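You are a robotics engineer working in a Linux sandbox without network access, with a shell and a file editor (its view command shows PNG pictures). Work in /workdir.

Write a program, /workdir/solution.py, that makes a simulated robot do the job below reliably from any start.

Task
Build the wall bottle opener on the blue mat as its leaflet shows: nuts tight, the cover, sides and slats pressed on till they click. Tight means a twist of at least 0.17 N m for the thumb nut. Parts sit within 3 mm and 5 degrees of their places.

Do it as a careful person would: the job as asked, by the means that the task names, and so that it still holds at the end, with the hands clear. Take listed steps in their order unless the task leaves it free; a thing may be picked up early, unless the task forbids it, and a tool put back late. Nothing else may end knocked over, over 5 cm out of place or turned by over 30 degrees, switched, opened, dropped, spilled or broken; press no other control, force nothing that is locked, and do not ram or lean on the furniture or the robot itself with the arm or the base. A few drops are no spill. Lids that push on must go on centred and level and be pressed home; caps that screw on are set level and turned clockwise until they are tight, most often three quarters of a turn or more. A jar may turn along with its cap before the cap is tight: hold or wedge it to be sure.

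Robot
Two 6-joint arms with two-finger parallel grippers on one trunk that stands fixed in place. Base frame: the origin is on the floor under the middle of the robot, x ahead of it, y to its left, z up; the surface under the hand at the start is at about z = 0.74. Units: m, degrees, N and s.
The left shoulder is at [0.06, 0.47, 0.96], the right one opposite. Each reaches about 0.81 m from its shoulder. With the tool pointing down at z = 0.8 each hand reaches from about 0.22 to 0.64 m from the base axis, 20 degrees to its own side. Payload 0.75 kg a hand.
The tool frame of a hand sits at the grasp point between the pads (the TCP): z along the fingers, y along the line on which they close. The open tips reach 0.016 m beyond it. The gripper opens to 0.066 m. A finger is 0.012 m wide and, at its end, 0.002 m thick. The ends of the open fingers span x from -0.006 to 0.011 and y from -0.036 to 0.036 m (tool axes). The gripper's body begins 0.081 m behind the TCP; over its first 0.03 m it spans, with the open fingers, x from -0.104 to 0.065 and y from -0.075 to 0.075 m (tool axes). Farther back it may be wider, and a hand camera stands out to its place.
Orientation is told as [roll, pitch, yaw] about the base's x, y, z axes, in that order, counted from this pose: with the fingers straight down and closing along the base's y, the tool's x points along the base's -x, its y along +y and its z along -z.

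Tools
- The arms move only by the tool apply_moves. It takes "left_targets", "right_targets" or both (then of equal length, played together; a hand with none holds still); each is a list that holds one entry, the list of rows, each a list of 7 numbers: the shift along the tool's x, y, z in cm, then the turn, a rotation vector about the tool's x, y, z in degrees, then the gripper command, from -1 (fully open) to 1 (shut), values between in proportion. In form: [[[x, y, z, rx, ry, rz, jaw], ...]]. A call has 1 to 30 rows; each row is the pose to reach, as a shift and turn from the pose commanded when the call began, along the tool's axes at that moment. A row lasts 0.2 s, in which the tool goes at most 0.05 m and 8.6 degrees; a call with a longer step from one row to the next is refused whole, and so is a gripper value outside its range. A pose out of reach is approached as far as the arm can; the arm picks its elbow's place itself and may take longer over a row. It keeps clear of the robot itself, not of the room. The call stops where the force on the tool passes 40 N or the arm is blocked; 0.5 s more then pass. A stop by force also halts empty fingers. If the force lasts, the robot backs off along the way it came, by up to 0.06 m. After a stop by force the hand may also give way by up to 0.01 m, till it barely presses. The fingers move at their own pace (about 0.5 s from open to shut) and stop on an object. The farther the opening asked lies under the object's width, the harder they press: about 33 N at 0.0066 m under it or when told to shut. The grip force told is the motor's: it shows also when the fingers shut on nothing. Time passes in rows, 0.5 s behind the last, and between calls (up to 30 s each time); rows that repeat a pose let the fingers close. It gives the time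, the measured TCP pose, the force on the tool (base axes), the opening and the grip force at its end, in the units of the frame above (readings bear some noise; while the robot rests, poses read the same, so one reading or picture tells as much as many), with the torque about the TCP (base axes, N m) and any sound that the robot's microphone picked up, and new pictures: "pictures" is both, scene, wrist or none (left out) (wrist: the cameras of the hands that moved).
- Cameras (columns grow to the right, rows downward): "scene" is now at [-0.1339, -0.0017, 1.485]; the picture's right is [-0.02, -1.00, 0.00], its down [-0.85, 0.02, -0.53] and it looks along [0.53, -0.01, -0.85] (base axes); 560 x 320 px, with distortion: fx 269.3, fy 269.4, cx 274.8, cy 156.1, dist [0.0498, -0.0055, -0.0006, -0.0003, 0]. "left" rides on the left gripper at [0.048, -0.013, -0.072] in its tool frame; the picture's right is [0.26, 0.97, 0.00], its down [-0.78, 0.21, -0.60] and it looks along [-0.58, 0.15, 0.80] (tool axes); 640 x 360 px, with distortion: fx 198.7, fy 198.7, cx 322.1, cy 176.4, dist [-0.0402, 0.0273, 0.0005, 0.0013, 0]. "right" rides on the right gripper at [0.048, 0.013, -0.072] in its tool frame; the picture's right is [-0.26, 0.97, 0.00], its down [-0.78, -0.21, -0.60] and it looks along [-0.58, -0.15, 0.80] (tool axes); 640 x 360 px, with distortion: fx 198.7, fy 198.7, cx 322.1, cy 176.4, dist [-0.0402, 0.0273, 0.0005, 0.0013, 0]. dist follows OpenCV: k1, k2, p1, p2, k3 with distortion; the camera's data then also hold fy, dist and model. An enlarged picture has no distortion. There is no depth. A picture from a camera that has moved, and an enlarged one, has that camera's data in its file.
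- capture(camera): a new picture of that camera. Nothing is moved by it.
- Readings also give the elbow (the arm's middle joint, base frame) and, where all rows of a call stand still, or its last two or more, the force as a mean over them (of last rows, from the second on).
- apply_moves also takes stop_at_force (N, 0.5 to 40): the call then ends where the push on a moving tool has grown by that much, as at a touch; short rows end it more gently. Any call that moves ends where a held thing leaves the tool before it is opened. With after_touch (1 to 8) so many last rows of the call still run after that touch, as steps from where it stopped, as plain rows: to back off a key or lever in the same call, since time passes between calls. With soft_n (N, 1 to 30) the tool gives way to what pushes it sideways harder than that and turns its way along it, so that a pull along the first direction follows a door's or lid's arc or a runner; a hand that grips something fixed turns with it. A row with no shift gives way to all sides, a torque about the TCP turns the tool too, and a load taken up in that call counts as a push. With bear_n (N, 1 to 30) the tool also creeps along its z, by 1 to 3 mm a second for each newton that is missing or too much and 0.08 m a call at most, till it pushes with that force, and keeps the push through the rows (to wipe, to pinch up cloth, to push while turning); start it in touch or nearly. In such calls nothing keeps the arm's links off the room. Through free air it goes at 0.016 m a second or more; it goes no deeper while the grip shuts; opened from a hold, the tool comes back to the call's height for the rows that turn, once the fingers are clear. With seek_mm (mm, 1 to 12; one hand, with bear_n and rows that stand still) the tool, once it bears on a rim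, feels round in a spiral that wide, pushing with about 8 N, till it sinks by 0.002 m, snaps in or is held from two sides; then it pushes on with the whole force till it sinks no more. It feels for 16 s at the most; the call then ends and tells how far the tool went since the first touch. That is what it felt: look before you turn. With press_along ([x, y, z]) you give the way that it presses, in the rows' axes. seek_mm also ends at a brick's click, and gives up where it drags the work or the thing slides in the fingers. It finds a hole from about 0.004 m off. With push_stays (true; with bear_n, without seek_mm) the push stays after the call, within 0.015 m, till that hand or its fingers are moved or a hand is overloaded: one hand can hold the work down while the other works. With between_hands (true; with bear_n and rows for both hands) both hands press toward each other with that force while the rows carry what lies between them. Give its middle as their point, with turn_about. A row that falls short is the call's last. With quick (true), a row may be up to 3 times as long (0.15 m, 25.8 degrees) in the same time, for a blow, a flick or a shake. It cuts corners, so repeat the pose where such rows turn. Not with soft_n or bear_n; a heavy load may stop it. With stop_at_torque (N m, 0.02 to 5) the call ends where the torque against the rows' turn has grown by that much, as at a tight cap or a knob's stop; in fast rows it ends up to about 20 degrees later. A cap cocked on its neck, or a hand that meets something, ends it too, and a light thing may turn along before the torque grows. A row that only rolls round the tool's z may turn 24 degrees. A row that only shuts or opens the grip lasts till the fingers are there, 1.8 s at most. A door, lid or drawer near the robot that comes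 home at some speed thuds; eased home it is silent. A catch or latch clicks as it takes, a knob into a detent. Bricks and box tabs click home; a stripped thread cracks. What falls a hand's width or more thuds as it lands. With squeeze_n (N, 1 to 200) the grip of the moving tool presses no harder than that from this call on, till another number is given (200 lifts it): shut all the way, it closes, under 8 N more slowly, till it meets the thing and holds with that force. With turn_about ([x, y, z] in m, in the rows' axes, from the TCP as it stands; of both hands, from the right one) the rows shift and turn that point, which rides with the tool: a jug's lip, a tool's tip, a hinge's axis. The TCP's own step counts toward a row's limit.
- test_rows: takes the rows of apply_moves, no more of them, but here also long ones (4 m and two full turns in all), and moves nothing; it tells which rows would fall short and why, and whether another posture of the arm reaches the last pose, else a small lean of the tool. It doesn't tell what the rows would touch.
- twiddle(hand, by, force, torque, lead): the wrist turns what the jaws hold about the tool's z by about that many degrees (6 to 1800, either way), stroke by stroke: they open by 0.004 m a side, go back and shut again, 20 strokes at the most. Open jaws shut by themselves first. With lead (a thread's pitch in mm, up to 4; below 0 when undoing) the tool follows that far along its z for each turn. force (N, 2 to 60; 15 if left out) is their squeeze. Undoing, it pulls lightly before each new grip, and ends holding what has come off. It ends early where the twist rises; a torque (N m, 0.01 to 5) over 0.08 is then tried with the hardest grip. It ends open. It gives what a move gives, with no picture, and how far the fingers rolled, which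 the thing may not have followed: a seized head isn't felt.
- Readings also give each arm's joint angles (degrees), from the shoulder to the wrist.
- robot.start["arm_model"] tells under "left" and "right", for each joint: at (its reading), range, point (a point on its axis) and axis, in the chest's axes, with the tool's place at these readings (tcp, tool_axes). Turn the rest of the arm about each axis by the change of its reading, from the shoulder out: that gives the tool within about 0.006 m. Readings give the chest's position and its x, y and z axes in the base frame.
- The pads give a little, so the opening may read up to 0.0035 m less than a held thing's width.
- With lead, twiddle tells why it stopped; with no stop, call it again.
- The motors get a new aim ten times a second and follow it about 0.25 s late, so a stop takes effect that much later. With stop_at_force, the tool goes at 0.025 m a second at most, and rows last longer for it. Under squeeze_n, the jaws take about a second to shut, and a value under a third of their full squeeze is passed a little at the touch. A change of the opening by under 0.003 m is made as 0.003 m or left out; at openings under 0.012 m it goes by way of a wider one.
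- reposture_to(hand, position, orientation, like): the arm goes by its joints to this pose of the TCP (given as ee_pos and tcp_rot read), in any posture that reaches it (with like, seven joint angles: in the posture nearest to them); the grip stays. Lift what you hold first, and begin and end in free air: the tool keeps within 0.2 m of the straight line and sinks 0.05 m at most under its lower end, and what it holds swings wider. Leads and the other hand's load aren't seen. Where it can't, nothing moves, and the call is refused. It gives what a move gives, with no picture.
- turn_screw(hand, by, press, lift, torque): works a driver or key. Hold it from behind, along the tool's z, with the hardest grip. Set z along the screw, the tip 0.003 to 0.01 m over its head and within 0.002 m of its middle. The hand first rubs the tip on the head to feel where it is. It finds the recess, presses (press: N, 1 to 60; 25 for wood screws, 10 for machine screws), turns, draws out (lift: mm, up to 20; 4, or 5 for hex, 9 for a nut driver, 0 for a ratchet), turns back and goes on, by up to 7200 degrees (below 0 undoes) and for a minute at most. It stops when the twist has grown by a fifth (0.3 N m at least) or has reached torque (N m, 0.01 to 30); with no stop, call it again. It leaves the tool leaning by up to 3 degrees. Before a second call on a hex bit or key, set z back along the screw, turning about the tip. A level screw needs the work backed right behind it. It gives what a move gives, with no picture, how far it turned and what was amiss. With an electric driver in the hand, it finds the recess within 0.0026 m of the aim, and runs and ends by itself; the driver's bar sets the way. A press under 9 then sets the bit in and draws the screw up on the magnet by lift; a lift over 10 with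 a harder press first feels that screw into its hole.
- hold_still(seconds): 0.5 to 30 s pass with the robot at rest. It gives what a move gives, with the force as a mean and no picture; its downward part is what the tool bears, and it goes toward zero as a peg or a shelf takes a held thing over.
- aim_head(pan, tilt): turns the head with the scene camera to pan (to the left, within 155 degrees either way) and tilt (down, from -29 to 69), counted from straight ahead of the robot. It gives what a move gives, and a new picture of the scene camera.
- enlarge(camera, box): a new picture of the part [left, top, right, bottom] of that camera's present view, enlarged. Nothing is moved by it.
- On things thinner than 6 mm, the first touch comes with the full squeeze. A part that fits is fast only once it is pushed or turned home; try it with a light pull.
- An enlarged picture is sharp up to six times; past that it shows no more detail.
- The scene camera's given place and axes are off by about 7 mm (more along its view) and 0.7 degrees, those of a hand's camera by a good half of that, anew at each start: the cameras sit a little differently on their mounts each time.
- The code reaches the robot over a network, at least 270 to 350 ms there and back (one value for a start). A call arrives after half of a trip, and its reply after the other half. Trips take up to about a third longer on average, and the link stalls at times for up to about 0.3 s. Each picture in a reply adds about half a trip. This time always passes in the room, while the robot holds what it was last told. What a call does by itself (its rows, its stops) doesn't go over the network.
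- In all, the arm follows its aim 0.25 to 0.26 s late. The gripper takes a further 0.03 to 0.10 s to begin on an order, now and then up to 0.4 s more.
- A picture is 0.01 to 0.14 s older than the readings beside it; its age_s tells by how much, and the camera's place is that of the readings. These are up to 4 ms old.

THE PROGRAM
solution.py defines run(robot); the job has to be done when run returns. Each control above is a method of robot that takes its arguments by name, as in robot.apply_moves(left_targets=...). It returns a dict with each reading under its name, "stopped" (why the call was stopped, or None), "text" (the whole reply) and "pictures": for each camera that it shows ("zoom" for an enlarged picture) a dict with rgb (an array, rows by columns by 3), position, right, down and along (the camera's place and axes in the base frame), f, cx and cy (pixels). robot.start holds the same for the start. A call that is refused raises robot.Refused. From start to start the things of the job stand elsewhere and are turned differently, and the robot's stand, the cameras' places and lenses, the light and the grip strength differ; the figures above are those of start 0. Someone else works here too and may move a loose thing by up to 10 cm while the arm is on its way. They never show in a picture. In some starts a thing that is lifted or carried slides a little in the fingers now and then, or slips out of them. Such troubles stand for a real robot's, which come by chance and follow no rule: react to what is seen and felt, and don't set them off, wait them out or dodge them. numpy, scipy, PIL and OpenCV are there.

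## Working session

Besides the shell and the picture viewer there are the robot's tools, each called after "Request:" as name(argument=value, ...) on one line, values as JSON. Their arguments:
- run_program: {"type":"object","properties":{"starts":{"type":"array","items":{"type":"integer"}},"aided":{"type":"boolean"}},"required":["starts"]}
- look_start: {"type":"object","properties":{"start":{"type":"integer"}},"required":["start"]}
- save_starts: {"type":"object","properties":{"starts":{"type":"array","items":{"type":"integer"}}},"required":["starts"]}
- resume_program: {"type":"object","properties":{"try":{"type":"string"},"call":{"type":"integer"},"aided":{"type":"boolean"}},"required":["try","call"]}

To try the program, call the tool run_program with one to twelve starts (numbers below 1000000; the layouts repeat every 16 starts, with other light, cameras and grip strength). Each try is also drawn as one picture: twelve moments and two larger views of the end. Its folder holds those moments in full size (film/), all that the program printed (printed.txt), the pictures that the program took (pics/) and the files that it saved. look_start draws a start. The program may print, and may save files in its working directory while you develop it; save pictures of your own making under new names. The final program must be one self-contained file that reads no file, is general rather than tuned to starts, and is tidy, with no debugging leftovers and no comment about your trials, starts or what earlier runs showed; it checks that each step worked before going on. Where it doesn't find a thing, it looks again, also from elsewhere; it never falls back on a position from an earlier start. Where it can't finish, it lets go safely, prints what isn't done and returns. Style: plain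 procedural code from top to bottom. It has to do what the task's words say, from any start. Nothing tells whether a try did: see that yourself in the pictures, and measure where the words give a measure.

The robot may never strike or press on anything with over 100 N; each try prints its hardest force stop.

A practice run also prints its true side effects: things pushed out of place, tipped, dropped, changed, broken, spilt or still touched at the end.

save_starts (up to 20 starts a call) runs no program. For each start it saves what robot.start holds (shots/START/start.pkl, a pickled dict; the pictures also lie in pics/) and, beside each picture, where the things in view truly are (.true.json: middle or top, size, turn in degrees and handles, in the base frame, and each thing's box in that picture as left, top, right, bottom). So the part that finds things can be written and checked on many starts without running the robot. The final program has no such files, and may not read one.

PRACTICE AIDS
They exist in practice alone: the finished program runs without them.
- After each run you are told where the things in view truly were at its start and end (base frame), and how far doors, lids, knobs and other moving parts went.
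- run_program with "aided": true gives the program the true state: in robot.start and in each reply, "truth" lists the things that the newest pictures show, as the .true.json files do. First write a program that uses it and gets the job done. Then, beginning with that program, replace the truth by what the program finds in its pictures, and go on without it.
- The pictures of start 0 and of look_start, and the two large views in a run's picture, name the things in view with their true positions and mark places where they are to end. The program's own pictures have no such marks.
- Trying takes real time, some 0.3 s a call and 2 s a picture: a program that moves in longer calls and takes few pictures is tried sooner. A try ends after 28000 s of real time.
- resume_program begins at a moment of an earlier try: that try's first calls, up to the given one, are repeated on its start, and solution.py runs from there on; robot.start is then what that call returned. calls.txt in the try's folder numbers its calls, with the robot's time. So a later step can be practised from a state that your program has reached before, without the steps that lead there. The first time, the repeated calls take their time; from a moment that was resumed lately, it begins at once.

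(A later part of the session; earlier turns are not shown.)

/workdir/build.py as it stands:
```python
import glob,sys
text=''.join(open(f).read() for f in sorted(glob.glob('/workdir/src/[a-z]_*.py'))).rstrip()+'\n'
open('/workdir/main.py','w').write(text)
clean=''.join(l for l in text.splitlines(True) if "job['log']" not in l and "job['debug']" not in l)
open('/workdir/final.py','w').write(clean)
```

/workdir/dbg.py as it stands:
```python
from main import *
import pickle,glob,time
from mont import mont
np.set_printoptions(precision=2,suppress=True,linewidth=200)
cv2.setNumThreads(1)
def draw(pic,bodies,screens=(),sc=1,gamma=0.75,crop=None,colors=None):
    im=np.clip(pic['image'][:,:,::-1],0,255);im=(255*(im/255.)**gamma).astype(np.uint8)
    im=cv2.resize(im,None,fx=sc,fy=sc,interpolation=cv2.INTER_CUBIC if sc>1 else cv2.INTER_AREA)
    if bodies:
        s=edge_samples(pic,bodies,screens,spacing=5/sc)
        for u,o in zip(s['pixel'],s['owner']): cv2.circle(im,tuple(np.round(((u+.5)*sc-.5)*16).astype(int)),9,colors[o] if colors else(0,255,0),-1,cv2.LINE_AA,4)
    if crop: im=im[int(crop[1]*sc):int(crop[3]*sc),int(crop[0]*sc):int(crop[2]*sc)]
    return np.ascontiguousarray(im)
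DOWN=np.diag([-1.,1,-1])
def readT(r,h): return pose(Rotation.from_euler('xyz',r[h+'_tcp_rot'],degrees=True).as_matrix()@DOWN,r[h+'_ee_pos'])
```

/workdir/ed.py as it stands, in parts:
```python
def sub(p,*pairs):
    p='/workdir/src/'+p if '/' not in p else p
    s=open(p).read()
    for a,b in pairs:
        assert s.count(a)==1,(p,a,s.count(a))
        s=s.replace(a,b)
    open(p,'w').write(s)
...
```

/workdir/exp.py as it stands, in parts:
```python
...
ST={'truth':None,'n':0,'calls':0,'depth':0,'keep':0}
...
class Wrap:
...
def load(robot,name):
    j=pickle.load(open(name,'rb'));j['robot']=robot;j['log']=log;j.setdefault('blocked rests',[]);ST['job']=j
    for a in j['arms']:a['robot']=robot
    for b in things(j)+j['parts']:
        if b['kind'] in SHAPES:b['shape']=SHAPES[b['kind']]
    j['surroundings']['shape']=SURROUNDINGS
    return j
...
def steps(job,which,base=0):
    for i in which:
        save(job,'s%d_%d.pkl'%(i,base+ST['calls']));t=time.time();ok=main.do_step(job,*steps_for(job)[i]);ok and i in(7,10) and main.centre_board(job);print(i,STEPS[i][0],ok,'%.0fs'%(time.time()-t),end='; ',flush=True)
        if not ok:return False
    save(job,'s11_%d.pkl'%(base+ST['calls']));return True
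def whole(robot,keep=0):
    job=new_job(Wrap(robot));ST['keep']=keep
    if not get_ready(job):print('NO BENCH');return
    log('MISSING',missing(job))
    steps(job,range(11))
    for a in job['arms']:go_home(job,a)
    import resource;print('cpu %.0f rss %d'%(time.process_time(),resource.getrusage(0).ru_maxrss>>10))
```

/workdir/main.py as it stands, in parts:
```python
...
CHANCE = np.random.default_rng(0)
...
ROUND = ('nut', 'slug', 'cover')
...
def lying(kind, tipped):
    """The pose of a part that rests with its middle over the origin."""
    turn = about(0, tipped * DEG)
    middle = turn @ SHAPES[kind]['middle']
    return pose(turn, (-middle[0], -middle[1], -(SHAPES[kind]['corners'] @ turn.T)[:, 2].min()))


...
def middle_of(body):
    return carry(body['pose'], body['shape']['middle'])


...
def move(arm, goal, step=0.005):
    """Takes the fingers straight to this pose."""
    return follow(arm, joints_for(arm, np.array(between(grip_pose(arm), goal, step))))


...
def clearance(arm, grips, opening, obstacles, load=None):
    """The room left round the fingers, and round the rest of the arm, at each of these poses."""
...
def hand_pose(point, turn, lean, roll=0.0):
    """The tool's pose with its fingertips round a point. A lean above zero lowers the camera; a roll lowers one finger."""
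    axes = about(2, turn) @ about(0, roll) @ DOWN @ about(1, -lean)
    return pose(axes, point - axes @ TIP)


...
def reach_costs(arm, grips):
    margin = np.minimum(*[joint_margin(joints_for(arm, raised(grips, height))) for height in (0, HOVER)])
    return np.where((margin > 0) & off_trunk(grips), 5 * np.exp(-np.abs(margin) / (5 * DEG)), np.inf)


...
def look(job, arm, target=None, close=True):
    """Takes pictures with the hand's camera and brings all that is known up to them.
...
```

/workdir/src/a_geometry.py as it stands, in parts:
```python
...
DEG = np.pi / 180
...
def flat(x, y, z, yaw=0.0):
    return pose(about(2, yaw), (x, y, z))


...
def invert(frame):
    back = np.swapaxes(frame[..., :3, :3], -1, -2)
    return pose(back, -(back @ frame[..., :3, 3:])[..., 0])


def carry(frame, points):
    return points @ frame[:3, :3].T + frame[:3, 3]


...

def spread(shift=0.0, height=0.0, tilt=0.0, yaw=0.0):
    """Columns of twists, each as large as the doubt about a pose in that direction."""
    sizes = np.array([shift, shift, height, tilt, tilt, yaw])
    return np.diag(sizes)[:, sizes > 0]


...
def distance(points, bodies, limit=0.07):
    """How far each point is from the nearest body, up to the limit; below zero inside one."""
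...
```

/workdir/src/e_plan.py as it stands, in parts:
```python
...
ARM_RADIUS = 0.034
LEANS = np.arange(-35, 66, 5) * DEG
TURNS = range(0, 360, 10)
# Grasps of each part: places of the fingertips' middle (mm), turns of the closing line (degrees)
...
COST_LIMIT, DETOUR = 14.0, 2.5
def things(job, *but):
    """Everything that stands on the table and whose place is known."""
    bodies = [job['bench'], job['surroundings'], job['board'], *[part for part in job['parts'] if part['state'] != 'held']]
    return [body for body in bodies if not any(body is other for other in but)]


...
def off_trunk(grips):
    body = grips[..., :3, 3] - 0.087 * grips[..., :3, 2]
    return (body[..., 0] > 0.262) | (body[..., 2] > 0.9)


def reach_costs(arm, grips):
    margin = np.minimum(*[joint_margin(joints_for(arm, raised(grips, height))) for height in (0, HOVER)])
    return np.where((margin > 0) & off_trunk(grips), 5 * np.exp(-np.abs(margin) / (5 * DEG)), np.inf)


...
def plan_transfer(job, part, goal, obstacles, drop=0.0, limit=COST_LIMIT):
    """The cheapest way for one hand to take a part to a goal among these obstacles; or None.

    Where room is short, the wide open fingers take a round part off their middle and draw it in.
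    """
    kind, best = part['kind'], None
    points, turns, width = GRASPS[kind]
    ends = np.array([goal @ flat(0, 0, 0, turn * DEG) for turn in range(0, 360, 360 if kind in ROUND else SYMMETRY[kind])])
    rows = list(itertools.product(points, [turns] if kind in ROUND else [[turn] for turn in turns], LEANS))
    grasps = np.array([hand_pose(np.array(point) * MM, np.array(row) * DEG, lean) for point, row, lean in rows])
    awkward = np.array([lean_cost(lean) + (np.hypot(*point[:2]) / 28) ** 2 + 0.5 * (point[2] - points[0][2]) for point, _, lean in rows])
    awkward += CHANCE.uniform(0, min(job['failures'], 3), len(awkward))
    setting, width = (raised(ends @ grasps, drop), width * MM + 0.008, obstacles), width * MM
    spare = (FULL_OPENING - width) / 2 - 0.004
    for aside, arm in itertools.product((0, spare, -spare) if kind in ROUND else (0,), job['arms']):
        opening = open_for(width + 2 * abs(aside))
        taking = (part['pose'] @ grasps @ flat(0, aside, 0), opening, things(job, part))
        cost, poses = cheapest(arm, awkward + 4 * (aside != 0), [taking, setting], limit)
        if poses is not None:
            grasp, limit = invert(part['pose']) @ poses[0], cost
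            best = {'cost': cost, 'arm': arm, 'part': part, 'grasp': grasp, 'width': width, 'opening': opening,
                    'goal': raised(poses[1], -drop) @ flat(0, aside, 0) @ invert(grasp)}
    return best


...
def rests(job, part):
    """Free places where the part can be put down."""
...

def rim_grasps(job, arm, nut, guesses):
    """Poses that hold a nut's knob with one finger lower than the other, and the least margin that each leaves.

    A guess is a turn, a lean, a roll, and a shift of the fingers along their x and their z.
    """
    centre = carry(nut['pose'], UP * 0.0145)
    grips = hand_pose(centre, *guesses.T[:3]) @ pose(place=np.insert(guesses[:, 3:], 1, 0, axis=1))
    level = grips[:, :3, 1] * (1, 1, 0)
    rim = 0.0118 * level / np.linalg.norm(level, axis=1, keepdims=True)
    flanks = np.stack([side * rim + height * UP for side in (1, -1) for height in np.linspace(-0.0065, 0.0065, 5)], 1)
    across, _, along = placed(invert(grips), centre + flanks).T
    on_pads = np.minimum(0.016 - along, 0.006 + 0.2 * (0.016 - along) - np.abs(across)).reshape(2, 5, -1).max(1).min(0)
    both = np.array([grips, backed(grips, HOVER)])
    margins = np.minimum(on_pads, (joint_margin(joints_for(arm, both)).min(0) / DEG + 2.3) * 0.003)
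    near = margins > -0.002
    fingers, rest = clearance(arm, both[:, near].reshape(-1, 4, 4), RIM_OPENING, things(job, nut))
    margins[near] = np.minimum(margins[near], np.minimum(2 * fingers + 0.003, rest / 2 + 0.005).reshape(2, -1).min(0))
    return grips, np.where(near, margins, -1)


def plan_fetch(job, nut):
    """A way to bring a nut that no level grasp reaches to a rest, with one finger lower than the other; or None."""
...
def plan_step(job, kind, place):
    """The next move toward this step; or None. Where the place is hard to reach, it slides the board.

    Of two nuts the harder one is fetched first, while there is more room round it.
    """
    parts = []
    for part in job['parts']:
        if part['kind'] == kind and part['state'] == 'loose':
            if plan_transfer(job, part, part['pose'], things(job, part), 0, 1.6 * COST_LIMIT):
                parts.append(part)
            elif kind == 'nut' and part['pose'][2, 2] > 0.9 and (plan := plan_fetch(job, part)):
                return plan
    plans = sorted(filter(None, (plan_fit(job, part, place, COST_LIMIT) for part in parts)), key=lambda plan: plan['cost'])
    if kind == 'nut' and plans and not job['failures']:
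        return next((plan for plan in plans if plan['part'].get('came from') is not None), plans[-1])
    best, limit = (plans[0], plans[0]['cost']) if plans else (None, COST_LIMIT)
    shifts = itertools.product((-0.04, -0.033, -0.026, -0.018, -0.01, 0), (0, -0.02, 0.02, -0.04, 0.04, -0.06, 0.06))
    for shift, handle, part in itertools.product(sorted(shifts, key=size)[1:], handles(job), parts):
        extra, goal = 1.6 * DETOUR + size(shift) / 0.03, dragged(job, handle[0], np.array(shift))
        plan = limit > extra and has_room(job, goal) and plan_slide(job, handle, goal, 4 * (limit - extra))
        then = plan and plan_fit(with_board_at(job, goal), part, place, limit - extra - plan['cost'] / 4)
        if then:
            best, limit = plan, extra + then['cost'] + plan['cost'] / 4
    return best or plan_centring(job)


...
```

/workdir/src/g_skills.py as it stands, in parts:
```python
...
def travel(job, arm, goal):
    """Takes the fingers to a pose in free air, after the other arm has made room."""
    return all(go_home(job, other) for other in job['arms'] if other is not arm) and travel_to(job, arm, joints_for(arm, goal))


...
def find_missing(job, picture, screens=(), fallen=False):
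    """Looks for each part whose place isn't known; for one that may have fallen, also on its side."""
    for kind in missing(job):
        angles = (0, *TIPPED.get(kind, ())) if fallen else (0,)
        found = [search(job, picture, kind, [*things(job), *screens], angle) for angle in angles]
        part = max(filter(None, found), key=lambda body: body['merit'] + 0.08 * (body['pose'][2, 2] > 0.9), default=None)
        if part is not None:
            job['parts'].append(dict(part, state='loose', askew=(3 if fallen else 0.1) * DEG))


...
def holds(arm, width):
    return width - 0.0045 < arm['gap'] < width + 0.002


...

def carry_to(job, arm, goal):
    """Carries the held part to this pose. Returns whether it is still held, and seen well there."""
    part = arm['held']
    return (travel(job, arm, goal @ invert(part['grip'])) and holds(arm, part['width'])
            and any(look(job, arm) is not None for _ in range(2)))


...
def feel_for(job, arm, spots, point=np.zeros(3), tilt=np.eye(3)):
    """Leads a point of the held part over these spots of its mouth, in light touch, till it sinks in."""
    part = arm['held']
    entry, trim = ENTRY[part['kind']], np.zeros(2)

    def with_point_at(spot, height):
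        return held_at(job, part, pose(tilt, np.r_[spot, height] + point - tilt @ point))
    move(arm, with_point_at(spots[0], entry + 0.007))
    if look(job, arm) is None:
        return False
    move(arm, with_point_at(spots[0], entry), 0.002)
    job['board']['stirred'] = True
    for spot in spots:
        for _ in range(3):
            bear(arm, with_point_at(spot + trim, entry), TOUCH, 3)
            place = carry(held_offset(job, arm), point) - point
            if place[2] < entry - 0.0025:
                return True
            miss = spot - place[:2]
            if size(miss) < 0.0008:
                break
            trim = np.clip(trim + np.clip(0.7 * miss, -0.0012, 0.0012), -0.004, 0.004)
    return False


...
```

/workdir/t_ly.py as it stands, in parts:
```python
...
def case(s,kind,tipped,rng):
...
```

```bash
cd /workdir && export PYTHONPATH=.:$PYTHONPATH OMP_NUM_THREADS=1 && python3 - <<'E'
from ed import *
sub('src/a_geometry.py',("""def spread(shift""","""def upright(frame):
    return frame[2, 2] > 0.9


def spread(shift"""))
sub('src/e_plan.py',
("""    return np.where((margin > 0) & off_trunk(grips), 5 * np.exp(-np.abs(margin) / (5 * DEG)), np.inf)
""","""    allowed = (margin > 0) & off_trunk(grips) & (grips[..., 2, 2] < -0.3)
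    return np.where(allowed, 5 * np.exp(-np.abs(margin) / (5 * DEG)) + 8 * grips[..., 2, 1] ** 2, np.inf)
"""),
("""    rows = list(itertools.product(points, [turns] if kind in ROUND else [[turn] for turn in turns], LEANS))
""","""    fallen = kind in ROUND and not upright(part['pose'])
    rows = list(itertools.product(points, [turns] if kind in ROUND else [[turn] for turn in turns], ALL_LEANS if fallen else LEANS))
"""),
("""    awkward += CHANCE.uniform(0, min(job['failures'], 3), len(awkward))
""","""    awkward = awkward * (not fallen) + CHANCE.uniform(0, min(job['failures'], 3), len(awkward))
"""),
("""LEANS = np.arange(-35, 66, 5) * DEG
""","""LEANS, ALL_LEANS = np.arange(-35, 66, 5) * DEG, np.arange(-180, 180, 5) * DEG
"""),
("""def rim_grasps(""",'''def plan_righting(job, part):
    """The next move that helps to stand a fallen round part up; or None.

    From its head it is laid on its side. From its side it is stood up, or else laid where that can be done.
    """
    without = dict(job, parts=[other for other in job['parts'] if other is not part])
    obstacles, stands, best, limit = things(without), rests(job, part), None, COST_LIMIT
    sides = [(flat(*rest[:3, 3], yaw * DEG) @ lying(part['kind'], 90), rest) for rest in stands[:6] for yaw in range(0, 360, 30)]
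    on_head = part['pose'][2, 2] < -0.5
    for goal, stand in [(rest, None) for rest in stands if not on_head] + sides:
        extra = 0 if stand is None else 2 * DETOUR
        if stand is not None and limit > extra:
            then = plan_transfer(without, dict(part, pose=goal), stand, obstacles, 0, limit - extra)
            extra += then['cost'] if then else DETOUR * 2 if on_head else np.inf
        plan = limit > extra and plan_transfer(job, part, goal, obstacles, 0, limit - extra)
        if plan:
            best, limit = dict(plan, move='rest'), plan['cost'] + extra
    return best


def rim_grasps('''),
("""            if plan_transfer(job, part, part['pose'], things(job, part), 0, 1.6 * COST_LIMIT):
                parts.append(part)
            elif kind == 'nut' and part['pose'][2, 2] > 0.9 and (plan := plan_fetch(job, part)):
                return plan
""","""            if kind in ROUND and not upright(part['pose']):
                if plan := plan_righting(job, part):
                    return plan
            elif plan_transfer(job, part, part['pose'], things(job, part), 0, 1.6 * COST_LIMIT):
                parts.append(part)
            elif kind == 'nut' and (plan := plan_fetch(job, part)):
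                return plan
"""))
sub('src/g_skills.py',("0.08 * (body['pose'][2, 2] > 0.9)","0.08 * upright(body['pose'])"),
("""    move(arm, with_point_at(spots[0], entry + 0.007))
    if look(job, arm) is None:
        return False
""","""    move(arm, with_point_at(spots[0], entry + 0.007))
    if not seen_well(job, arm):
        return False
"""),
("""    return (travel(job, arm, goal @ invert(part['grip'])) and holds(arm, part['width'])
            and any(look(job, arm) is not None for _ in range(2)))
""","""    return travel(job, arm, goal @ invert(part['grip'])) and holds(arm, part['width']) and seen_well(job, arm)
"""),
("""def carry_to(""",'''def seen_well(job, arm):
    """Looks, twice if need be, till the picture agrees with what is known of the board and the held part."""
    return any(look(job, arm) is not None for _ in range(2))


def carry_to('''),
("""        if look(job, arm) is None:
            return False
        low, high""","""        if not seen_well(job, arm):
            return False
        low, high"""))
E
python3 build.py;(timeout 560 python3 t_ly.py 0 nut:90 > o0.txt 2>&1 &  timeout 560 python3 t_ly.py 1 nut:90 > o1.txt 2>&1; wait); cat o0.txt o1.txt
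```

```text
0 nut 90 [0.52 0.26]    6  rest-l7(-25>65|0) fit-l3(45>45|0) 21s
2 nut 90 [0.52 0.03]  -24  NONE 52s
4 nut 90 [0.52 0.15]   12  rest-l6(-19>70|0) fit-l1(25>25|0) 16s
6 nut 90 [0.43 0.09]  -49  rest-r5(25>-65|0) rest-r4(25>25|0) fit-l0(20>20|0) 13s
8 nut 90 [0.27 0.14]   10  NONE 84s
10 nut 90 [0.6  0.24] -127  rest-l5(5>5|90) rest-l0(55>-35|0) fit-r1(25>25|0) 42s
12 nut 90 [0.66 0.16]   -7  NONE 19s
14 nut 90 [0.67 0.32] -112  NONE 32s
1 nut 90 [0.5  0.35]  -19  rest-l1(-30>60|0) fit-l0(20>20|0) 3s
3 nut 90 [0.6  0.27]  -62  NONE 34s
5 nut 90 [0.55 0.36]  -89  NONE 58s
7 nut 90 [0.43 0.31]  -76  rest-l2(40>-50|0) fit-l0(20>20|0) 4s
9 nut 90 [0.55 0.29]  145  rest-l2(35>35|90) rest-r0(25>-65|0) fit-l2(35>35|0) 27s
11 nut 90 [0.64 0.33]  -90  rest-l3(-34>55|0) fit-l1(25>25|0) 5s
13 nut 90 [0.53 0.27]  -14  rest-l7(-29>60|0) fit-l3(45>45|0) 21s
15 nut 90 [0.49 0.2 ]  100  NONE 23s
```

```bash
cd /workdir && export PYTHONPATH=.:$PYTHONPATH OMP_NUM_THREADS=1 && cat > t_ly2.py <<'E'
from t_ly import *
import t_ly
def fake(job,kind,place):
    part=[p for p in job['parts'] if p['kind']==kind and p['state']=='loose'][0]
    pl=plan_transfer(job,part,part['pose'],things(job,part),0,40)
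    others=[b for b in things(job,part) if b['kind']!='bench' and b['kind']!='s']
    near=min(others,key=lambda b:distance(middle_of(part)[None],[b])[0])
    g=part['pose']@np.array([hand_pose(np.array([0,0,.012]),np.array(TURNS)*DEG,l) for l in ALL_LEANS]).reshape(-1,4,4)
    o=''
    for arm in job['arms']:
        r=reach_costs(arm,g);ok=r<np.inf
        if ok.any():
            f,b=clearance(arm,g[ok],.0376,things(job,part));o+=' %s:%d f%.1f b%.1f both %.1f'%(arm['hand'][0],ok.sum(),f.max()*1e3,b.max()*1e3,np.minimum(f,b/2-.001).max()*1e3)
    print('   own',pl and round(pl['cost'],1),near['kind'],'%.0f'%(distance(middle_of(part)[None],[near])[0]*1e3),'rests',len(rests(job,part)),np.round(carry(invert(job['bench']['pose']),middle_of(part))*1e3),o,end=' ')
t_ly.plan_step=fake
rng=np.random.default_rng(int(sys.argv[1]))
for s in range(int(sys.argv[1]),16,2):case(s,'nut',90,rng)
E
python3 t_ly2.py 0; python3 t_ly2.py 1
```

```text
   own 3.5 board 60 rests 14 [-12. 225.  12.]  l:410 f8.4 b11.9 both 2.6 0 nut 90 [0.52 0.26]    6  NONE 1s
   own None board 14 rests 13 [-70.  -8.  14.]  l:181 f-1.2 b30.0 both -1.2 r:140 f-4.3 b28.3 both -4.3 2 nut 90 [0.52 0.03]  -24  NONE 3s
   own 0.6 board 12 rests 12 [-64. 156.  14.]  l:320 f8.4 b30.0 both 7.2 4 nut 90 [0.52 0.15]   12  NONE 0s
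   own 0.4 bottom 25 rests 13 [-101.   54.   16.]  l:362 f8.8 b30.0 both 8.8 r:149 f4.5 b16.2 both 1.7 6 nut 90 [0.43 0.09]  -49  NONE 0s
   own None side 36 rests 12 [-264.    4.   12.]  l:318 f-2.5 b30.0 both -2.5 r:96 f-4.0 b30.0 both -4.0 8 nut 90 [0.27 0.14]   10  NONE 3s
   own 8.6 board 44 rests 12 [ 69. 199.  12.]  l:271 f6.8 b27.2 both 1.4 10 nut 90 [0.6  0.24] -127  NONE 1s
   own None board 70 rests 13 [122. 222.  12.]  l:109 f-2.1 b-12.7 both -7.6 12 nut 90 [0.66 0.16]   -7  NONE 1s
   own None board 70 rests 12 [138. 282.  12.]  l:218 f8.0 b-6.8 both -5.9 14 nut 90 [0.67 0.32] -112  NONE 1s
   own 0.4 board 44 rests 11 [-33. 209.  12.]  l:508 f8.4 b27.0 both 7.0 1 nut 90 [0.5  0.35]  -19  NONE 1s
   own 19.1 board 65 rests 12 [ 69. 229.  12.]  l:302 f2.6 b5.3 both 0.1 3 nut 90 [0.6  0.27]  -62  NONE 2s
   own None board 53 rests 13 [-40. 218.  12.]  l:413 f1.5 b19.4 both -0.6 5 nut 90 [0.55 0.36]  -89  NONE 3s
   own 3.7 board 70 rests 12 [-154.  223.   12.]  l:567 f2.3 b30.0 both 2.3 7 nut 90 [0.43 0.31]  -76  NONE 1s
   own 0.6 board 40 rests 13 [-32. 205.  12.]  l:379 f8.0 b27.2 both 6.0 9 nut 90 [0.55 0.29]  145  NONE 0s
   own 2.4 board 49 rests 12 [100. 186.  12.]  l:271 f8.8 b27.7 both 4.6 11 nut 90 [0.64 0.33]  -90  NONE 0s
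   own 7.0 board 65 rests 11 [ -3. 230.  12.]  l:399 f6.5 b3.9 both 0.9 13 nut 90 [0.53 0.27]  -14  NONE 2s
   own 6.9 board 43 rests 13 [-49. 208.  12.]  l:404 f5.1 b30.0 both 1.5 15 nut 90 [0.49 0.2 ]  100  NONE 2s
```

```bash
cd /workdir && export PYTHONPATH=.:$PYTHONPATH OMP_NUM_THREADS=1 && python3 - <<'E'
from ed import *
sub('src/e_plan.py',
("""    obstacles, stands, best, limit = things(without), rests(job, part), None, COST_LIMIT
""","""    obstacles, stands, best, limit = things(without), rests(job, part), None, 2.5 * COST_LIMIT
"""),
("""            then = plan_transfer(without, dict(part, pose=goal), stand, obstacles, 0, limit - extra)
            extra += then['cost'] if then else DETOUR * 2 if on_head else np.inf
""","""            then = plan_transfer(without, dict(part, pose=goal), stand, obstacles, 0, min(limit - extra, 2 * DETOUR))
            extra += then['cost'] if then else 2 * DETOUR if on_head else np.inf
"""),
("""            if kind in ROUND and not upright(part['pose']):
                if plan := plan_righting(job, part):
                    return plan
            elif plan_transfer(job, part, part['pose'], things(job, part), 0, 1.6 * COST_LIMIT):
                parts.append(part)
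            elif kind == 'nut' and (plan := plan_fetch(job, part)):
                return plan
""","""            reached = plan_transfer(job, part, part['pose'], things(job, part), 0, 1.6 * COST_LIMIT)
            if kind in ROUND and not upright(part['pose']):
                if reached and (plan := plan_righting(job, part)):
                    return plan
            elif reached:
                parts.append(part)
            elif kind == 'nut' and (plan := plan_fetch(job, part)):
                return plan
"""))
E
python3 build.py;(timeout 570 python3 t_ly.py 0 nut:180 slug:90 > o0.txt 2>&1 &  timeout 570 python3 t_ly.py 1 nut:90 cover:90 > o1.txt 2>&1; wait); cat o0.txt o1.txt
```

```text
0 nut 180 [0.52 0.26]    6  rest-l5(-35>55|90) rest-r0(-70>20|0) fit-l3(40>40|0) 29s
0 slug 90 [0.25 0.13] -142  rest-r3(25>25|90) rest-r1(20>-70|0) fit-r3(35>35|0) 30s
2 nut 180 [0.52 0.03]  -24  NONE 63s
2 slug 90 [ 0.6  -0.17]  -51  rest-r1(25>-65|0) fit-r5(45>45|0) 4s
4 nut 180 [0.66 0.19]  152  NONE 1s
4 slug 90 [ 0.43 -0.23]  138  rest-r3(20>-70|0) fit-r2(30>30|0) 4s
6 nut 180 [0.54 0.24] -113  rest-l6(-25>65|90) rest-r2(15>15|90) rest-r0(25>-65|0) rest-r4(25>25|0) fit-l0(20>20|0) 67s
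6 slug 90 [ 0.27 -0.06] -171  rest-r3(20>-70|0) fit-r3(35>35|0) 5s
8 nut 180 [0.26 0.13]  -24  rest-r2(40>-50|90) rest-r1(20>-70|0) fit-l0(25>25|0) 40s
8 slug 90 [ 0.53 -0.1 ]  116  rest-r1(20>20|90) rest-r1(20>-70|0) fit-l1(20>20|0) 22s
10 nut 180 [0.55 0.27]  141  rest-l10(-35>55|90) rest-r0(-70>20|0) fit-r0(20>20|0) 50s
10 slug 90 [ 0.36 -0.18] -136  rest-r3(-25>-25|90) rest-r1(20>-70|0) fit-r4(40>40|0) 64s
12 nut 180 [0.68 0.18]   86  NONE 1s
12 slug 90 [ 0.46 -0.1 ]  121  rest-r1(5>5|90) rest-r1(20>-70|0) fit-r1(20>20|0) 23s
14 nut 180 [0.51 0.27]  -73  rest-l6(-35>55|90) rest-r0(-70>20|0) fit-l3(40>40|0) 27s
14 slug 90 [ 0.34 -0.21]  146  rest-r1(-25>65|0) fit-r3(35>35|0) 2s
1 nut 90 [0.5  0.35]  -19  rest-l1(-30>60|0) fit-l0(20>20|0) 3s
1 cover 90 [ 0.55 -0.08]  -62  rest-r1(30>-60|0) fit-l1(20>20|0) 2s
3 nut 90 [0.6  0.27]   10  rest-l16(-23>65|0) fit-l3(45>45|0) 30s
3 cover 90 [ 0.48 -0.19]  119  rest-r2(-20>70|0) fit-r2(35>35|0) 2s
5 nut 90 [0.53 0.36]   48  rest-l3(-29>60|0) fit-l1(25>25|0) 3s
5 cover 90 [ 0.51 -0.11]   94  rest-r0(-15>-15|90) rest-r0(-65>25|0) fit-l1(30>30|0) 17s
7 nut 90 [0.51 0.29]  175  rest-l3(35>35|90) rest-r0(25>-65|0) fit-l2(35>35|0) 36s
7 cover 90 [ 0.63 -0.19]  -99  rest-r1(45>-45|0) fit-l2(35>35|0) 3s
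9 nut 90 [0.54 0.3 ]  -11  rest-l1(35>-55|0) fit-l0(20>20|0) 3s
9 cover 90 [ 0.68 -0.1 ] -136  NONE 0s
11 nut 90 [0.55 0.35]  165  rest-l2(-20>-20|90) rest-r0(-65>25|0) fit-l0(25>25|0) 48s
11 cover 90 [ 0.54 -0.1 ]  -53  rest-r1(25>-65|0) fit-l1(20>20|0) 2s
13 nut 90 [0.51 0.24] -177  rest-l6(29>29|90) rest-r2(45>-45|0) fit-l3(40>40|0) 32s
13 cover 90 [ 0.52 -0.18]   53  rest-r1(20>-70|0) fit-r2(35>35|0) 2s
15 nut 90 [0.58 0.21]  -77  NONE 2s
15 cover 90 [ 0.47 -0.22]   69  rest-r1(20>-70|0) fit-r1(30>30|0) 3s
```

```bash
cd /workdir && cat > solution.py <<'E'
import sys; sys.path.insert(0,'/workdir')
from exp import *
def run(robot):
    job=load(Wrap(robot),'/workdir/runs/038_start62/s3_287.pkl');ST['keep']=1; steps(job,[3],287)
E
```

```text
(no output)
```

Request:
resume_program(try="038_start62", call=287, aided=true)

```text
start 62: the program ran to its end; ended at 1123 s after 208 calls; force stops 0; side effects: none; picture: runs/039_start62/film.png
truly, at the start (base frame, m): back board middle [0.535, 0.04, 0.766], turned -90.0 degrees; pale plinth middle [0.32, 0.185, 0.757], turned -90.0 degrees; cast opener middle [0.395, 0.173, 0.762], turned -103.0 degrees; crate bottom middle [0.413, 0.04, 0.771], turned -90.0 degrees; magnet slug middle [0.355, -0.197, 0.75], turned -122.0 degrees; thumb nut middle [0.503, 0.261, 0.75], turned 108.0 degrees; crate side middle [0.313, 0.04, 0.777], turned -90.0 degrees; crate slat middle [0.363, -0.052, 0.757], turned -86.0 degrees; thumb nut middle [0.68, 0.319, 0.75], turned -52.0 degrees; crate side middle [0.363, 0.04, 0.777], turned -90.0 degrees; crate slat middle [0.359, -0.105, 0.757], turned -90.0 degrees; magnet cover middle [0.599, -0.174, 0.753], turned -32.0 degrees; end panel middle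 [0.505, 0.304, 0.874], turned 0.0 degrees; end panel middle [0.505, 0.368, 0.874], turned 0.0 degrees; long divider middle [0.335, 0.407, 0.786], turned -90.0 degrees; short divider middle [0.505, 0.433, 0.781], turned 0.0 degrees
truly, at the end (base frame, m): back board middle [0.519, 0.051, 0.766], turned -86.0 degrees; pale plinth middle [0.513, 0.141, 0.767], turned 94.0 degrees; cast opener middle [0.513, 0.141, 0.782], turned -86.0 degrees; crate bottom middle [0.413, 0.04, 0.771], turned -90.0 degrees; magnet slug middle [0.355, -0.197, 0.75], turned -122.0 degrees; thumb nut middle [0.509, 0.185, 0.787], turned 44.0 degrees; crate side middle [0.313, 0.04, 0.777], turned -90.0 degrees; crate slat middle [0.363, -0.052, 0.757], turned -86.0 degrees; thumb nut middle [0.516, 0.096, 0.787], turned -76.0 degrees; crate side middle [0.363, 0.04, 0.777], turned -90.0 degrees; crate slat middle [0.359, -0.105, 0.757], turned -90.0 degrees; magnet cover middle [0.599, -0.174, 0.753], turned -32.0 degrees; end panel middle [0.505, 0.304, 0.874], turned 0.0 degrees; leaflet middle [0.759, 0.05, 0.873], turned -87.0 degrees; end panel middle [0.505, 0.368, 0.874], turned 0.0 degrees; short divider middle [0.505, 0.433, 0.781], turned 0.0 degrees
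3 nut True 840s;
```

```bash
cd /workdir; grep -v '  bear\|stroke\|pull\|over place' runs/039_start62/log.txt | cut -c1-170 | head -70
```

```text
#0 PLAN nut ('rest', 'left', 5.8, -60, array([-0., -0., 12.]))
#0 take_hold
 #4 L1 BAD x5 m0.62 brd 0.88/86 cam 5.7/1.7 nut 0.48/181 true [-146. -109.   14.] err [-15.3  -1.5  -1.6] tilt 90/90
#4 take_hold FALSE
#4 FAILED nut
#4 survey
#10 PLAN nut ('rest', 'left', 5.3, 45, array([-0.,  0., 12.]))
#10 take_hold
 #14 L2 ok x5 m0.68 brd 0.84/234 cam 10.9/0.2 nut 0.74/307 true [-146. -109.   14.] err [-0.2 -1.4  0.3] tilt 90/90
#14 take_hold FALSE
#14 PLAN nut ('rest', 'left', 5.0, 60, array([ 0.,  0., 12.]))
#14 take_hold
 #18 L3 ok x1 m0.76 brd 0.90/111 cam 5.7/1.0 nut 0.75/320 true [-146. -109.   14.] err [-0.9 -0.1 -0.2] tilt 90/90
#22 put_down
 #26 L4 ok x1 m0.75 brd 0.75/379 cam 3.9/0.4 nut 0.72/332 true [55.  4. 63.] err [ 1.9  0.5 -0.5] tilt 92/91 at [ 9.7 29.8 -3.   1.9  0.4 -0.3]
 #32 L5 ok x1 m0.73 brd 0.73/410 cam 0.2/0.1 nut 0.70/316 true [56.  1. 32.] err [ 1.1  0.7 -0.4] tilt 90/90
#32 PLAN nut ('rest', 'right', 1.6, 40, array([-0., -0., 12.]))
#32 take_hold
 #38 L6 ok x1 m0.72 brd 0.74/388 cam 0.7/0.3 nut 0.76/227 true [56.  1. 32.] err [-0.1  0.6  0.1] tilt 90/90
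#44 put_down
 #48 L7 ok x1 m0.77 brd 0.78/190 cam 0.2/0.3 nut 0.80/257 true [234. -85.  46.] err [-0.2  0.9 -0.2] tilt 1/1 at [-0.3 -0.9 37.7 -0.4 -0.6 -0.7]
 #54 L8 ok x1 m0.76 brd 0.79/191 cam 0.2/0.1 nut 0.74/260 true [233. -86.   8.] err [0.3 1.7 0.3] tilt 0/0
#54 PLAN nut ('fit', 'right', 3.7, 50, array([-0., -0., 12.]))
#54 take_hold
 #59 L9 ok x1 m0.78 brd 0.79/159 cam 3.6/0.3 nut 0.79/270 true [233. -86.   8.] err [0.3 0.6 0.7] tilt 0/0
#67 L10 ok x5 m0.66 brd 0.54/247 cam 0.5/0.2 nut 0.82/240 true [-45.  -3.  75.] err [ 0.1 -0.4 -0.2] tilt 0/1 at [-1.9  2.5 29.3  0.2 -0.2  0.5]
#68 lower_onto
 #71 L11 ok x5 m0.70 brd 0.57/262 cam 0.3/0.1 nut 0.83/240 true [-43.  -1.  62.] err [ 0.   0.5 -0.6] tilt 1/1 at [-1.7 -1.  15.9  0.1  0.6  0.2]
 #76 L12 ok x1 m0.72 brd 0.69/269 cam 0.2/0.1 nut 0.82/240 true [-45.  -1.  51.] err [-0.2  1.2  0. ] tilt 1/0 at [ 0.6 -0.2  5.5 -0.1 -0.5  0.2]
#76 catch_thread
#83 push_down
#88 L13 ok x5 m0.70 brd 0.67/286 cam 0.4/0.3 nut 0.82/267 true [-45.   0.  51.] err [-0.2 -0.6  0.6] tilt 0/0
#88 screw_tight
 #94 L14 ok x1 m0.74 brd 0.75/281 cam 1.0/0.4 nut 0.78/249 true [-45.   0.  51.] err [-0.5 -0.5  0.3] tilt 0/0
 #111 L15 ok x1 m0.71 brd 0.73/335 cam 0.4/0.2 nut 0.80/259 true [-45.   0.  50.] err [ 0.1 -0.1 -0. ] tilt 0/0
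 #128 L16 ok x5 m0.71 brd 0.71/341 cam 0.3/0.0 nut 0.83/259 true [-45.  -1.  49.] err [ 0.1  0.8 -0. ] tilt 0/0
 #145 L17 ok x1 m0.72 brd 0.72/345 cam 0.3/0.1 nut 0.82/258 true [-45.   0.  48.] err [ 0.2 -0.  -0. ] tilt 0/0
 #162 L18 ok x1 m0.73 brd 0.72/342 cam 0.4/0.1 nut 0.84/257 true [-45.   0.  47.] err [ 0.2  0.  -0.1] tilt 0/0
 #179 L19 ok x1 m0.73 brd 0.72/346 cam 0.1/0.0 nut 0.82/258 true [-45.   0.  46.] err [ 0.2 -0.1 -0. ] tilt 0/0
 #192 !! None stopped in row 12 (left hand): the torque grew by the amount asked; the commanded pose is now the measured one []
 #197 L20 ok x1 m0.75 brd 0.73/335 cam 0.1/0.0 nut 0.84/260 true [-45.   0.  45.] err [ 0.2 -0.   0.2] tilt 0/0
 #200 !! None stopped in row 5 (left hand): the torque grew by the amount asked; the commanded pose is now the measured one []
 #205 L21 ok x1 m0.74 brd 0.71/336 cam 0.2/0.0 nut 0.82/259 true [-45.   0.  45.] err [0.2 0.2 0.1] tilt 0/0
 #208 L22 ok x1 m0.75 brd 0.76/342 cam 0.6/0.1 nut 0.77/245 true [-45.   0.  45.] err [ 0.1 -0.2  0.4] tilt 0/0
```

```bash
cd /workdir && for s in 62 52 76 60; do echo "== $s"; grep -v '  bear\|stroke\|pull\|over place' runs/038_start$s/log.txt | cut -c1-160 | awk '/PLAN nut/{c++} c>=1' | head -28; done
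```

```text
== 62
#92 PLAN nut ('rest', 'left', 0.0, -8, array([ 1., -1., 12.]))
#92 take_hold
 #97 L17 ok x1 m0.73 brd 0.00/0 cam 0.5/0.1 nut 0.74/198 true [-273.  153.    8.] err [-2.1 -0.6 -0.2] tilt 0/0
#101 put_down
 #106 L18 BAD x5 m0.62 brd 0.75/146 cam 0.8/0.1 nut 0.31/187 true [-144. -125.   52.] err [ 0.3  1.2 -1.2] tilt 1/65 at [-0.4  1.6 39.8  0.5 -0.   0.1]
 #108 L19 BAD x5 m0.62 brd 0.77/146 cam 0.4/0.2 nut 0.39/183 true [-143. -125.   53.] err [-0.1  1.6 -1.5] tilt 0/65 at [-0.5  2.  40.3  0.3 -0.1 -0.1]
#108 put_down FALSE
#108 FAILED nut
#108 free_hand
 #108 put_down
  #112 L20 BAD x5 m0.60 brd 0.87/50 cam 1.2/0.7 nut 0.36/189 true [-143. -122.   50.] err [ 0.7 -1.7 -0.2] tilt 1/66 at [   1.3    1.5   39.1    1.9    0.6 -166
  #114 L21 BAD x5 m0.60 brd 0.90/49 cam 2.7/0.4 nut 0.40/195 true [-144. -122.   50.] err [ 1.1 -2.6  0.5] tilt 1/66 at [   1.9    0.7   41.2    2.2    0.3 -166
 #114 put_down FALSE
#117 free_hand FALSE
#117 survey
#124 PLAN nut ('fit', 'left', 0.5, 25, array([-0.,  0., 12.]))
#124 take_hold
 #128 L22 BAD x5 m0.54 brd 0.66/128 cam 0.8/0.7 nut 0.40/243 true [-145. -117.   14.] err [-2.1 -1.  -2.7] tilt 0/90
#128 take_hold FALSE
#128 FAILED nut
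#128 survey
#135 PLAN nut ('fit', 'left', 0.5, 15, array([-0.,  0., 12.]))
#135 take_hold
 #139 L23 BAD x5 m0.63 brd 0.74/226 cam 2.2/0.7 nut 0.37/232 true [-145. -117.   14.] err [-0.5 -1.1 -2.7] tilt 0/90
#139 take_hold FALSE
#139 FAILED nut
#139 survey
 #148 L24 ok x1 m0.76 brd 0.80/204 cam 2.1/0.6 
== 52
#106 PLAN nut ('rest', 'left', 0.0, 37, array([ 4.,  1., 12.]))
#106 take_hold
 #110 L19 ok x1 m0.78 brd 0.00/0 cam 0.6/0.2 nut 0.78/256 true [-198.  108.    8.] err [-1.8 -0.8  0.8] tilt 0/0
#114 put_down
 #119 L20 BAD x5 m0.59 brd 0.66/410 cam 0.3/0.1 nut 0.42/251 true [-88. -97.  56.] err [ 2.2 -2.2 -1. ] tilt 1/12 at [-0.7  3.5 42.8  1.1  0.2 -0.5]
 #121 L21 BAD x5 m0.59 brd 0.66/414 cam 0.2/0.1 nut 0.42/250 true [-88. -97.  56.] err [ 2.3 -2.  -1.2] tilt 1/12 at [-0.7  3.7 42.7  1.2  0.2 -0.6]
#121 put_down FALSE
#121 FAILED nut
#121 free_hand
 #121 put_down
  #126 L22 BAD x5 m0.47 brd 0.24/29 cam 18.9/3.1 nut 0.51/187 true [-199.  106.   46.] err [-0.1  1.4 -0. ] tilt 0/11
  #128 L23 BAD x5 m0.47 brd 0.28/29 cam 18.8/3.1 nut 0.50/189 true [-199.  106.   46.] err [-0.   1.6 -0. ] tilt 0/11
 #128 put_down FALSE
#131 free_hand FALSE
#131 survey
#138 PLAN nut ('rest', 'left', 0.0, 37, array([ 5.,  1., 12.]))
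#138 take_hold
 #142 L24 ok x1 m0.78 brd 0.00/0 cam 0.8/0.1 nut 0.77/259 true [-200.  107.    8.] err [-2.1  0.6  0.2] tilt 0/0
#148 put_down
 #153 L25 BAD x5 m0.59 brd 0.68/371 cam 0.4/0.1 nut 0.38/255 true [-89. -98.  54.] err [ 3.8 -2.3 -1.9] tilt 0/12 at [ 0.3  0.6 40.4  0.2  0.2 -0.5]
 #155 L26 BAD x5 m0.61 brd 0.68/376 cam 0.1/0.1 nut 0.38/255 true [-88. -98.  54.] err [ 2.8 -1.9 -1.8] tilt 0/12 at [ 0.4  1.  40.3  0.3  0.2 -0.5]
#155 put_down FALSE
#155 FAILED nut
#155 free_hand
 #155 put_down
  #158 L27 BAD x5 m0.60 brd 0.66/360 cam 0.1/0.0 nut 0.39/242 true [-88. -98.  51.] err [ 3.1 -1.5 -2.1] tilt 0/12 at [ 0.6  1.5 37.1  0.4  0.2 -0.5]
  #160 L28 BAD x5 m0.61 brd 0.68/367 cam 0.1/0.0 nut 0.41/247 true [-88. -98.  50.] err [ 3.  -1.7 -1.1] tilt 0/12 at [ 0.4  1.3 37.1  0.3  0.2 -0.5]
 #160 put_down FALSE
== 76
#144 PLAN nut ('rest', 'left', 0.0, 25, array([ 3., -2., 15.]))
#144 take_hold
 #150 L22 ok x1 m0.73 brd 0.00/0 cam 0.6/0.1 nut 0.73/260 true [-286.  123.    8.] err [-1.5 -1.1 -0.1] tilt 0/0
#156 put_down
 #159 L23 ok x1 m0.75 brd 0.66/110 cam 1.4/0.2 nut 0.83/256 true [-206. -132.   43.] err [ 1.6 -0.1  0.1] tilt 1/1 at [ 0.1 -1.  31.2 -0.2  0.6 -0.2]
 #165 L24 ok x1 m0.74 brd 0.74/119 cam 0.3/0.1 nut 0.80/260 true [-205. -130.   12.] err [1.2 0.  0.5] tilt 0/0
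#165 PLAN nut ('fit', 'left', 1.0, 25, array([ 0.,  0., 12.]))
#165 take_hold
 #169 L25 ok x5 m0.68 brd 0.72/159 cam 1.5/0.2 nut 0.68/244 true [-205. -130.   12.] err [1.3 0.3 0.1] tilt 0/0
#176 L26 ok x5 m0.66 brd 0.62/302 cam 0.7/0.2 nut 0.77/265 true [-139.   -3.   74.] err [ 0.6 -0.2 -1. ] tilt 0/1 at [-3.4  3.7 27.5  0.3  0.1 -0.1]
#177 lower_onto
 #180 L27 ok x5 m0.68 brd 0.66/268 cam 0.4/0.0 nut 0.80/265 true [-135.    1.   63.] err [ 0.1 -0.2 -0.2] tilt 0/1 at [ 0.5  0.  17.3  0.3  0.1  0. ]
 #185 L28 ok x5 m0.68 brd 0.57/217 cam 0.3/0.1 nut 0.79/265 true [-135.   -1.   51.] err [ 0.1  1.4 -0.8] tilt 0/0 at [ 0.2 -0.   4.7 -0.3 -0.3 -0.3]
#185 catch_thread
#192 push_down
#197 L29 ok x5 m0.66 brd 0.60/180 cam 0.5/0.1 nut 0.66/248 true [-135.   -0.   51.] err [-0.   0.3 -0.8] tilt 0/0
#197 screw_tight
 #200 L30 ok x5 m0.70 brd 0.63/356 cam 1.6/0.5 nut 0.77/249 true [-135.   -0.   51.] err [-0.3  0.2  0.7] tilt 0/0
 #217 L31 ok x1 m0.73 brd 0.68/279 cam 0.4/0.1 nut 0.82/260 true [-135.   -1.   51.] err [-0.1  1.2 -0.3] tilt 0/0
 #234 L32 ok x1 m0.73 brd 0.68/279 cam 0.1/0.1 nut 0.82/260 true [-135.    2.   50.] err [-0.  -2.1  0.3] tilt 0/0
 #251 L33 ok x1 m0.72 brd 0.69/282 cam 0.2/0.0 nut 0.81/260 true [-135.   -0.   50.] err [ 0.   0.1 -0.3] tilt 0/0
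 #268 L34 ok x1 m0.71 brd 0.68/281 cam 0.2/0.0 nut 0.81/260 true [-135.   -1.   49.] err [-0.3  1.1  0.2] tilt 0/0
 #285 L35 ok x4 m0.71 brd 0.69/279 cam 0.2/0.0 nut 0.80/260 true [-135.   -1.   49.] err [-0.3  1.1 -0.3] tilt 0/0
 #302 L36 ok x1 m0.73 brd 0.70/287 cam 0.1/0.0 nut 0.80/260 true [-135.   -0.   48.] err [-0.1  0.1  0.2] tilt 0/0
 #319 L37 ok x1 m0.73 brd 0.69/280 cam 0.1/0.0 nut 0.80/260 true [-135.   -0.   48.] err [-0.1  0.1 -0.4] tilt 0/0
 #336 L38 ok x1 m0.74 brd 0.71/284 cam 0.3/0.0 nut 0.80/260 true [-135.   -0.   47.] err [0.2 0.2 0.2] tilt 0/0
 #353 L39 ok x1 m0.72 brd 0.68/281 cam 0.2/0.0 nut 0.79/260 true [-135.   -0.   47.] err [ 0.3  0.2 -0.4] tilt 0/0
 #370 L40 ok x1 m0.72 brd 0.69/287 cam 0.1/0.0 nut 0.77/261 true [-135.    1.   46.] err [ 0.2 -1.1  0.1] tilt 0/0
== 60
#147 PLAN nut ('rest', 'left', 0.0, 24, array([ 3., -2., 15.]))
#147 take_hold
 #153 L22 ok x1 m0.78 brd 0.00/0 cam 0.6/0.1 nut 0.78/254 true [-278.  129.    8.] err [ 0.3  2.8 -0.4] tilt 0/0
#157 put_down
 #160 L23 ok x1 m0.74 brd 0.73/171 cam 0.7/0.2 nut 0.78/256 true [-197. -127.   44.] err [-0.9  2.   0.1] tilt 2/3 at [-0.2 -3.3 31.9 -1.4  0.9 -0.2]
 #167 L24 ok x1 m0.76 brd 0.78/167 cam 0.2/0.1 nut 0.78/261 true [-199. -125.   12.] err [-0.9  1.5  0.5] tilt 0/0
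#167 PLAN nut ('fit', 'left', 0.8, 25, array([ 0.,  0., 12.]))
#167 take_hold
 #171 L25 ok x1 m0.71 brd 0.75/158 cam 0.9/0.2 nut 0.69/249 true [-199. -125.   12.] err [-0.4  1.4  0.3] tilt 0/0
#178 L26 ok x5 m0.67 brd 0.68/270 cam 1.2/0.3 nut 0.72/265 true [-137.   -4.   76.] err [-0.2  2.5 -0.9] tilt 1/1 at [-1.8  2.5 29.6  0.4  0.5 -0.7]
#179 lower_onto
 #182 L27 ok x5 m0.68 brd 0.68/234 cam 0.2/0.2 nut 0.74/265 true [-136.   -3.   63.] err [-0.1  2.2 -0.9] tilt 1/1 at [-1.2  1.4 16.6  0.8  0.6  0.2]
 #201 L28 ok x5 m0.66 brd 0.64/229 cam 0.4/0.0 nut 0.77/265 true [-135.    0.   51.] err [ 0.2  1.4 -0.2] tilt 0/0 at [ 1.4 -0.   5.3  0.1  0.4 -0.5]
#201 catch_thread
#208 push_down
#213 L29 ok x5 m0.70 brd 0.75/227 cam 0.3/0.0 nut 0.70/248 true [-135.    0.   51.] err [ 0.2  0.7 -0.4] tilt 0/0
#213 screw_tight
 #216 L30 ok x5 m0.68 brd 0.72/343 cam 0.7/0.4 nut 0.77/248 true [-135.    0.   51.] err [-0.3  0.7  0.5] tilt 0/0
 #233 L31 ok x5 m0.69 brd 0.70/281 cam 0.3/0.2 nut 0.82/264 true [-134.   -1.   51.] err [-1.   1.7 -0.2] tilt 0/0
 #250 L32 ok x5 m0.68 brd 0.71/283 cam 0.2/0.1 nut 0.80/263 true [-135.    0.   50.] err [0.2 0.2 0.4] tilt 0/0
 #267 L33 ok x5 m0.69 brd 0.72/279 cam 0.3/0.1 nut 0.81/262 true [-135.   -1.   50.] err [ 0.1  1.4 -0.3] tilt 0/0
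 #284 L34 ok x5 m0.67 brd 0.70/279 cam 0.4/0.0 nut 0.78/262 true [-134.    1.   49.] err [-0.9  0.1  0.1] tilt 0/0
 #301 L35 ok x5 m0.67 brd 0.71/283 cam 0.3/0.1 nut 0.79/261 true [-135.   -1.   49.] err [-0.5  1.7 -0.2] tilt 0/0
 #318 L36 ok x5 m0.67 brd 0.66/278 cam 0.5/0.2 nut 0.80/262 true [-135.   -1.   48.] err [-0.4  0.5 -0.2] tilt 0/0
 #335 L37 ok x5 m0.69 brd 0.72/281 cam 0.1/0.1 nut 0.81/262 true [-135.    1.   48.] err [-0.2 -0.1 -0.5] tilt 0/0
 #352 L38 ok x5 m0.67 brd 0.68/279 cam 0.3/0.1 nut 0.78/262 true [-135.    1.   47.] err [-0.1 -0.7 -0.2] tilt 0/0
 #369 L39 ok x5 m0.68 brd 0.69/271 cam 0.1/0.0 nut 0.81/263 true [-135.    0.   47.] err [-0.4  0.4 -0.7] tilt 0/0
 #386 L40 ok x5 m0.69 brd 0.68/285 cam 0.1/0.0 nut 0.78/261 true [-135.    0.   46.] err [-0.5  0.3 -0.1] tilt 0/0
```

```bash
cd /workdir && cp -r src src_039 && cat > solution.py <<'E'
import sys; sys.path.insert(0,'/workdir')
from exp import *
def run(robot): whole(robot,1)
E
cp solution.py stub_batch.py; df -h /workdir | tail -1
```

```text
/dev/vda        252G  8.0G   74G  10% /
```

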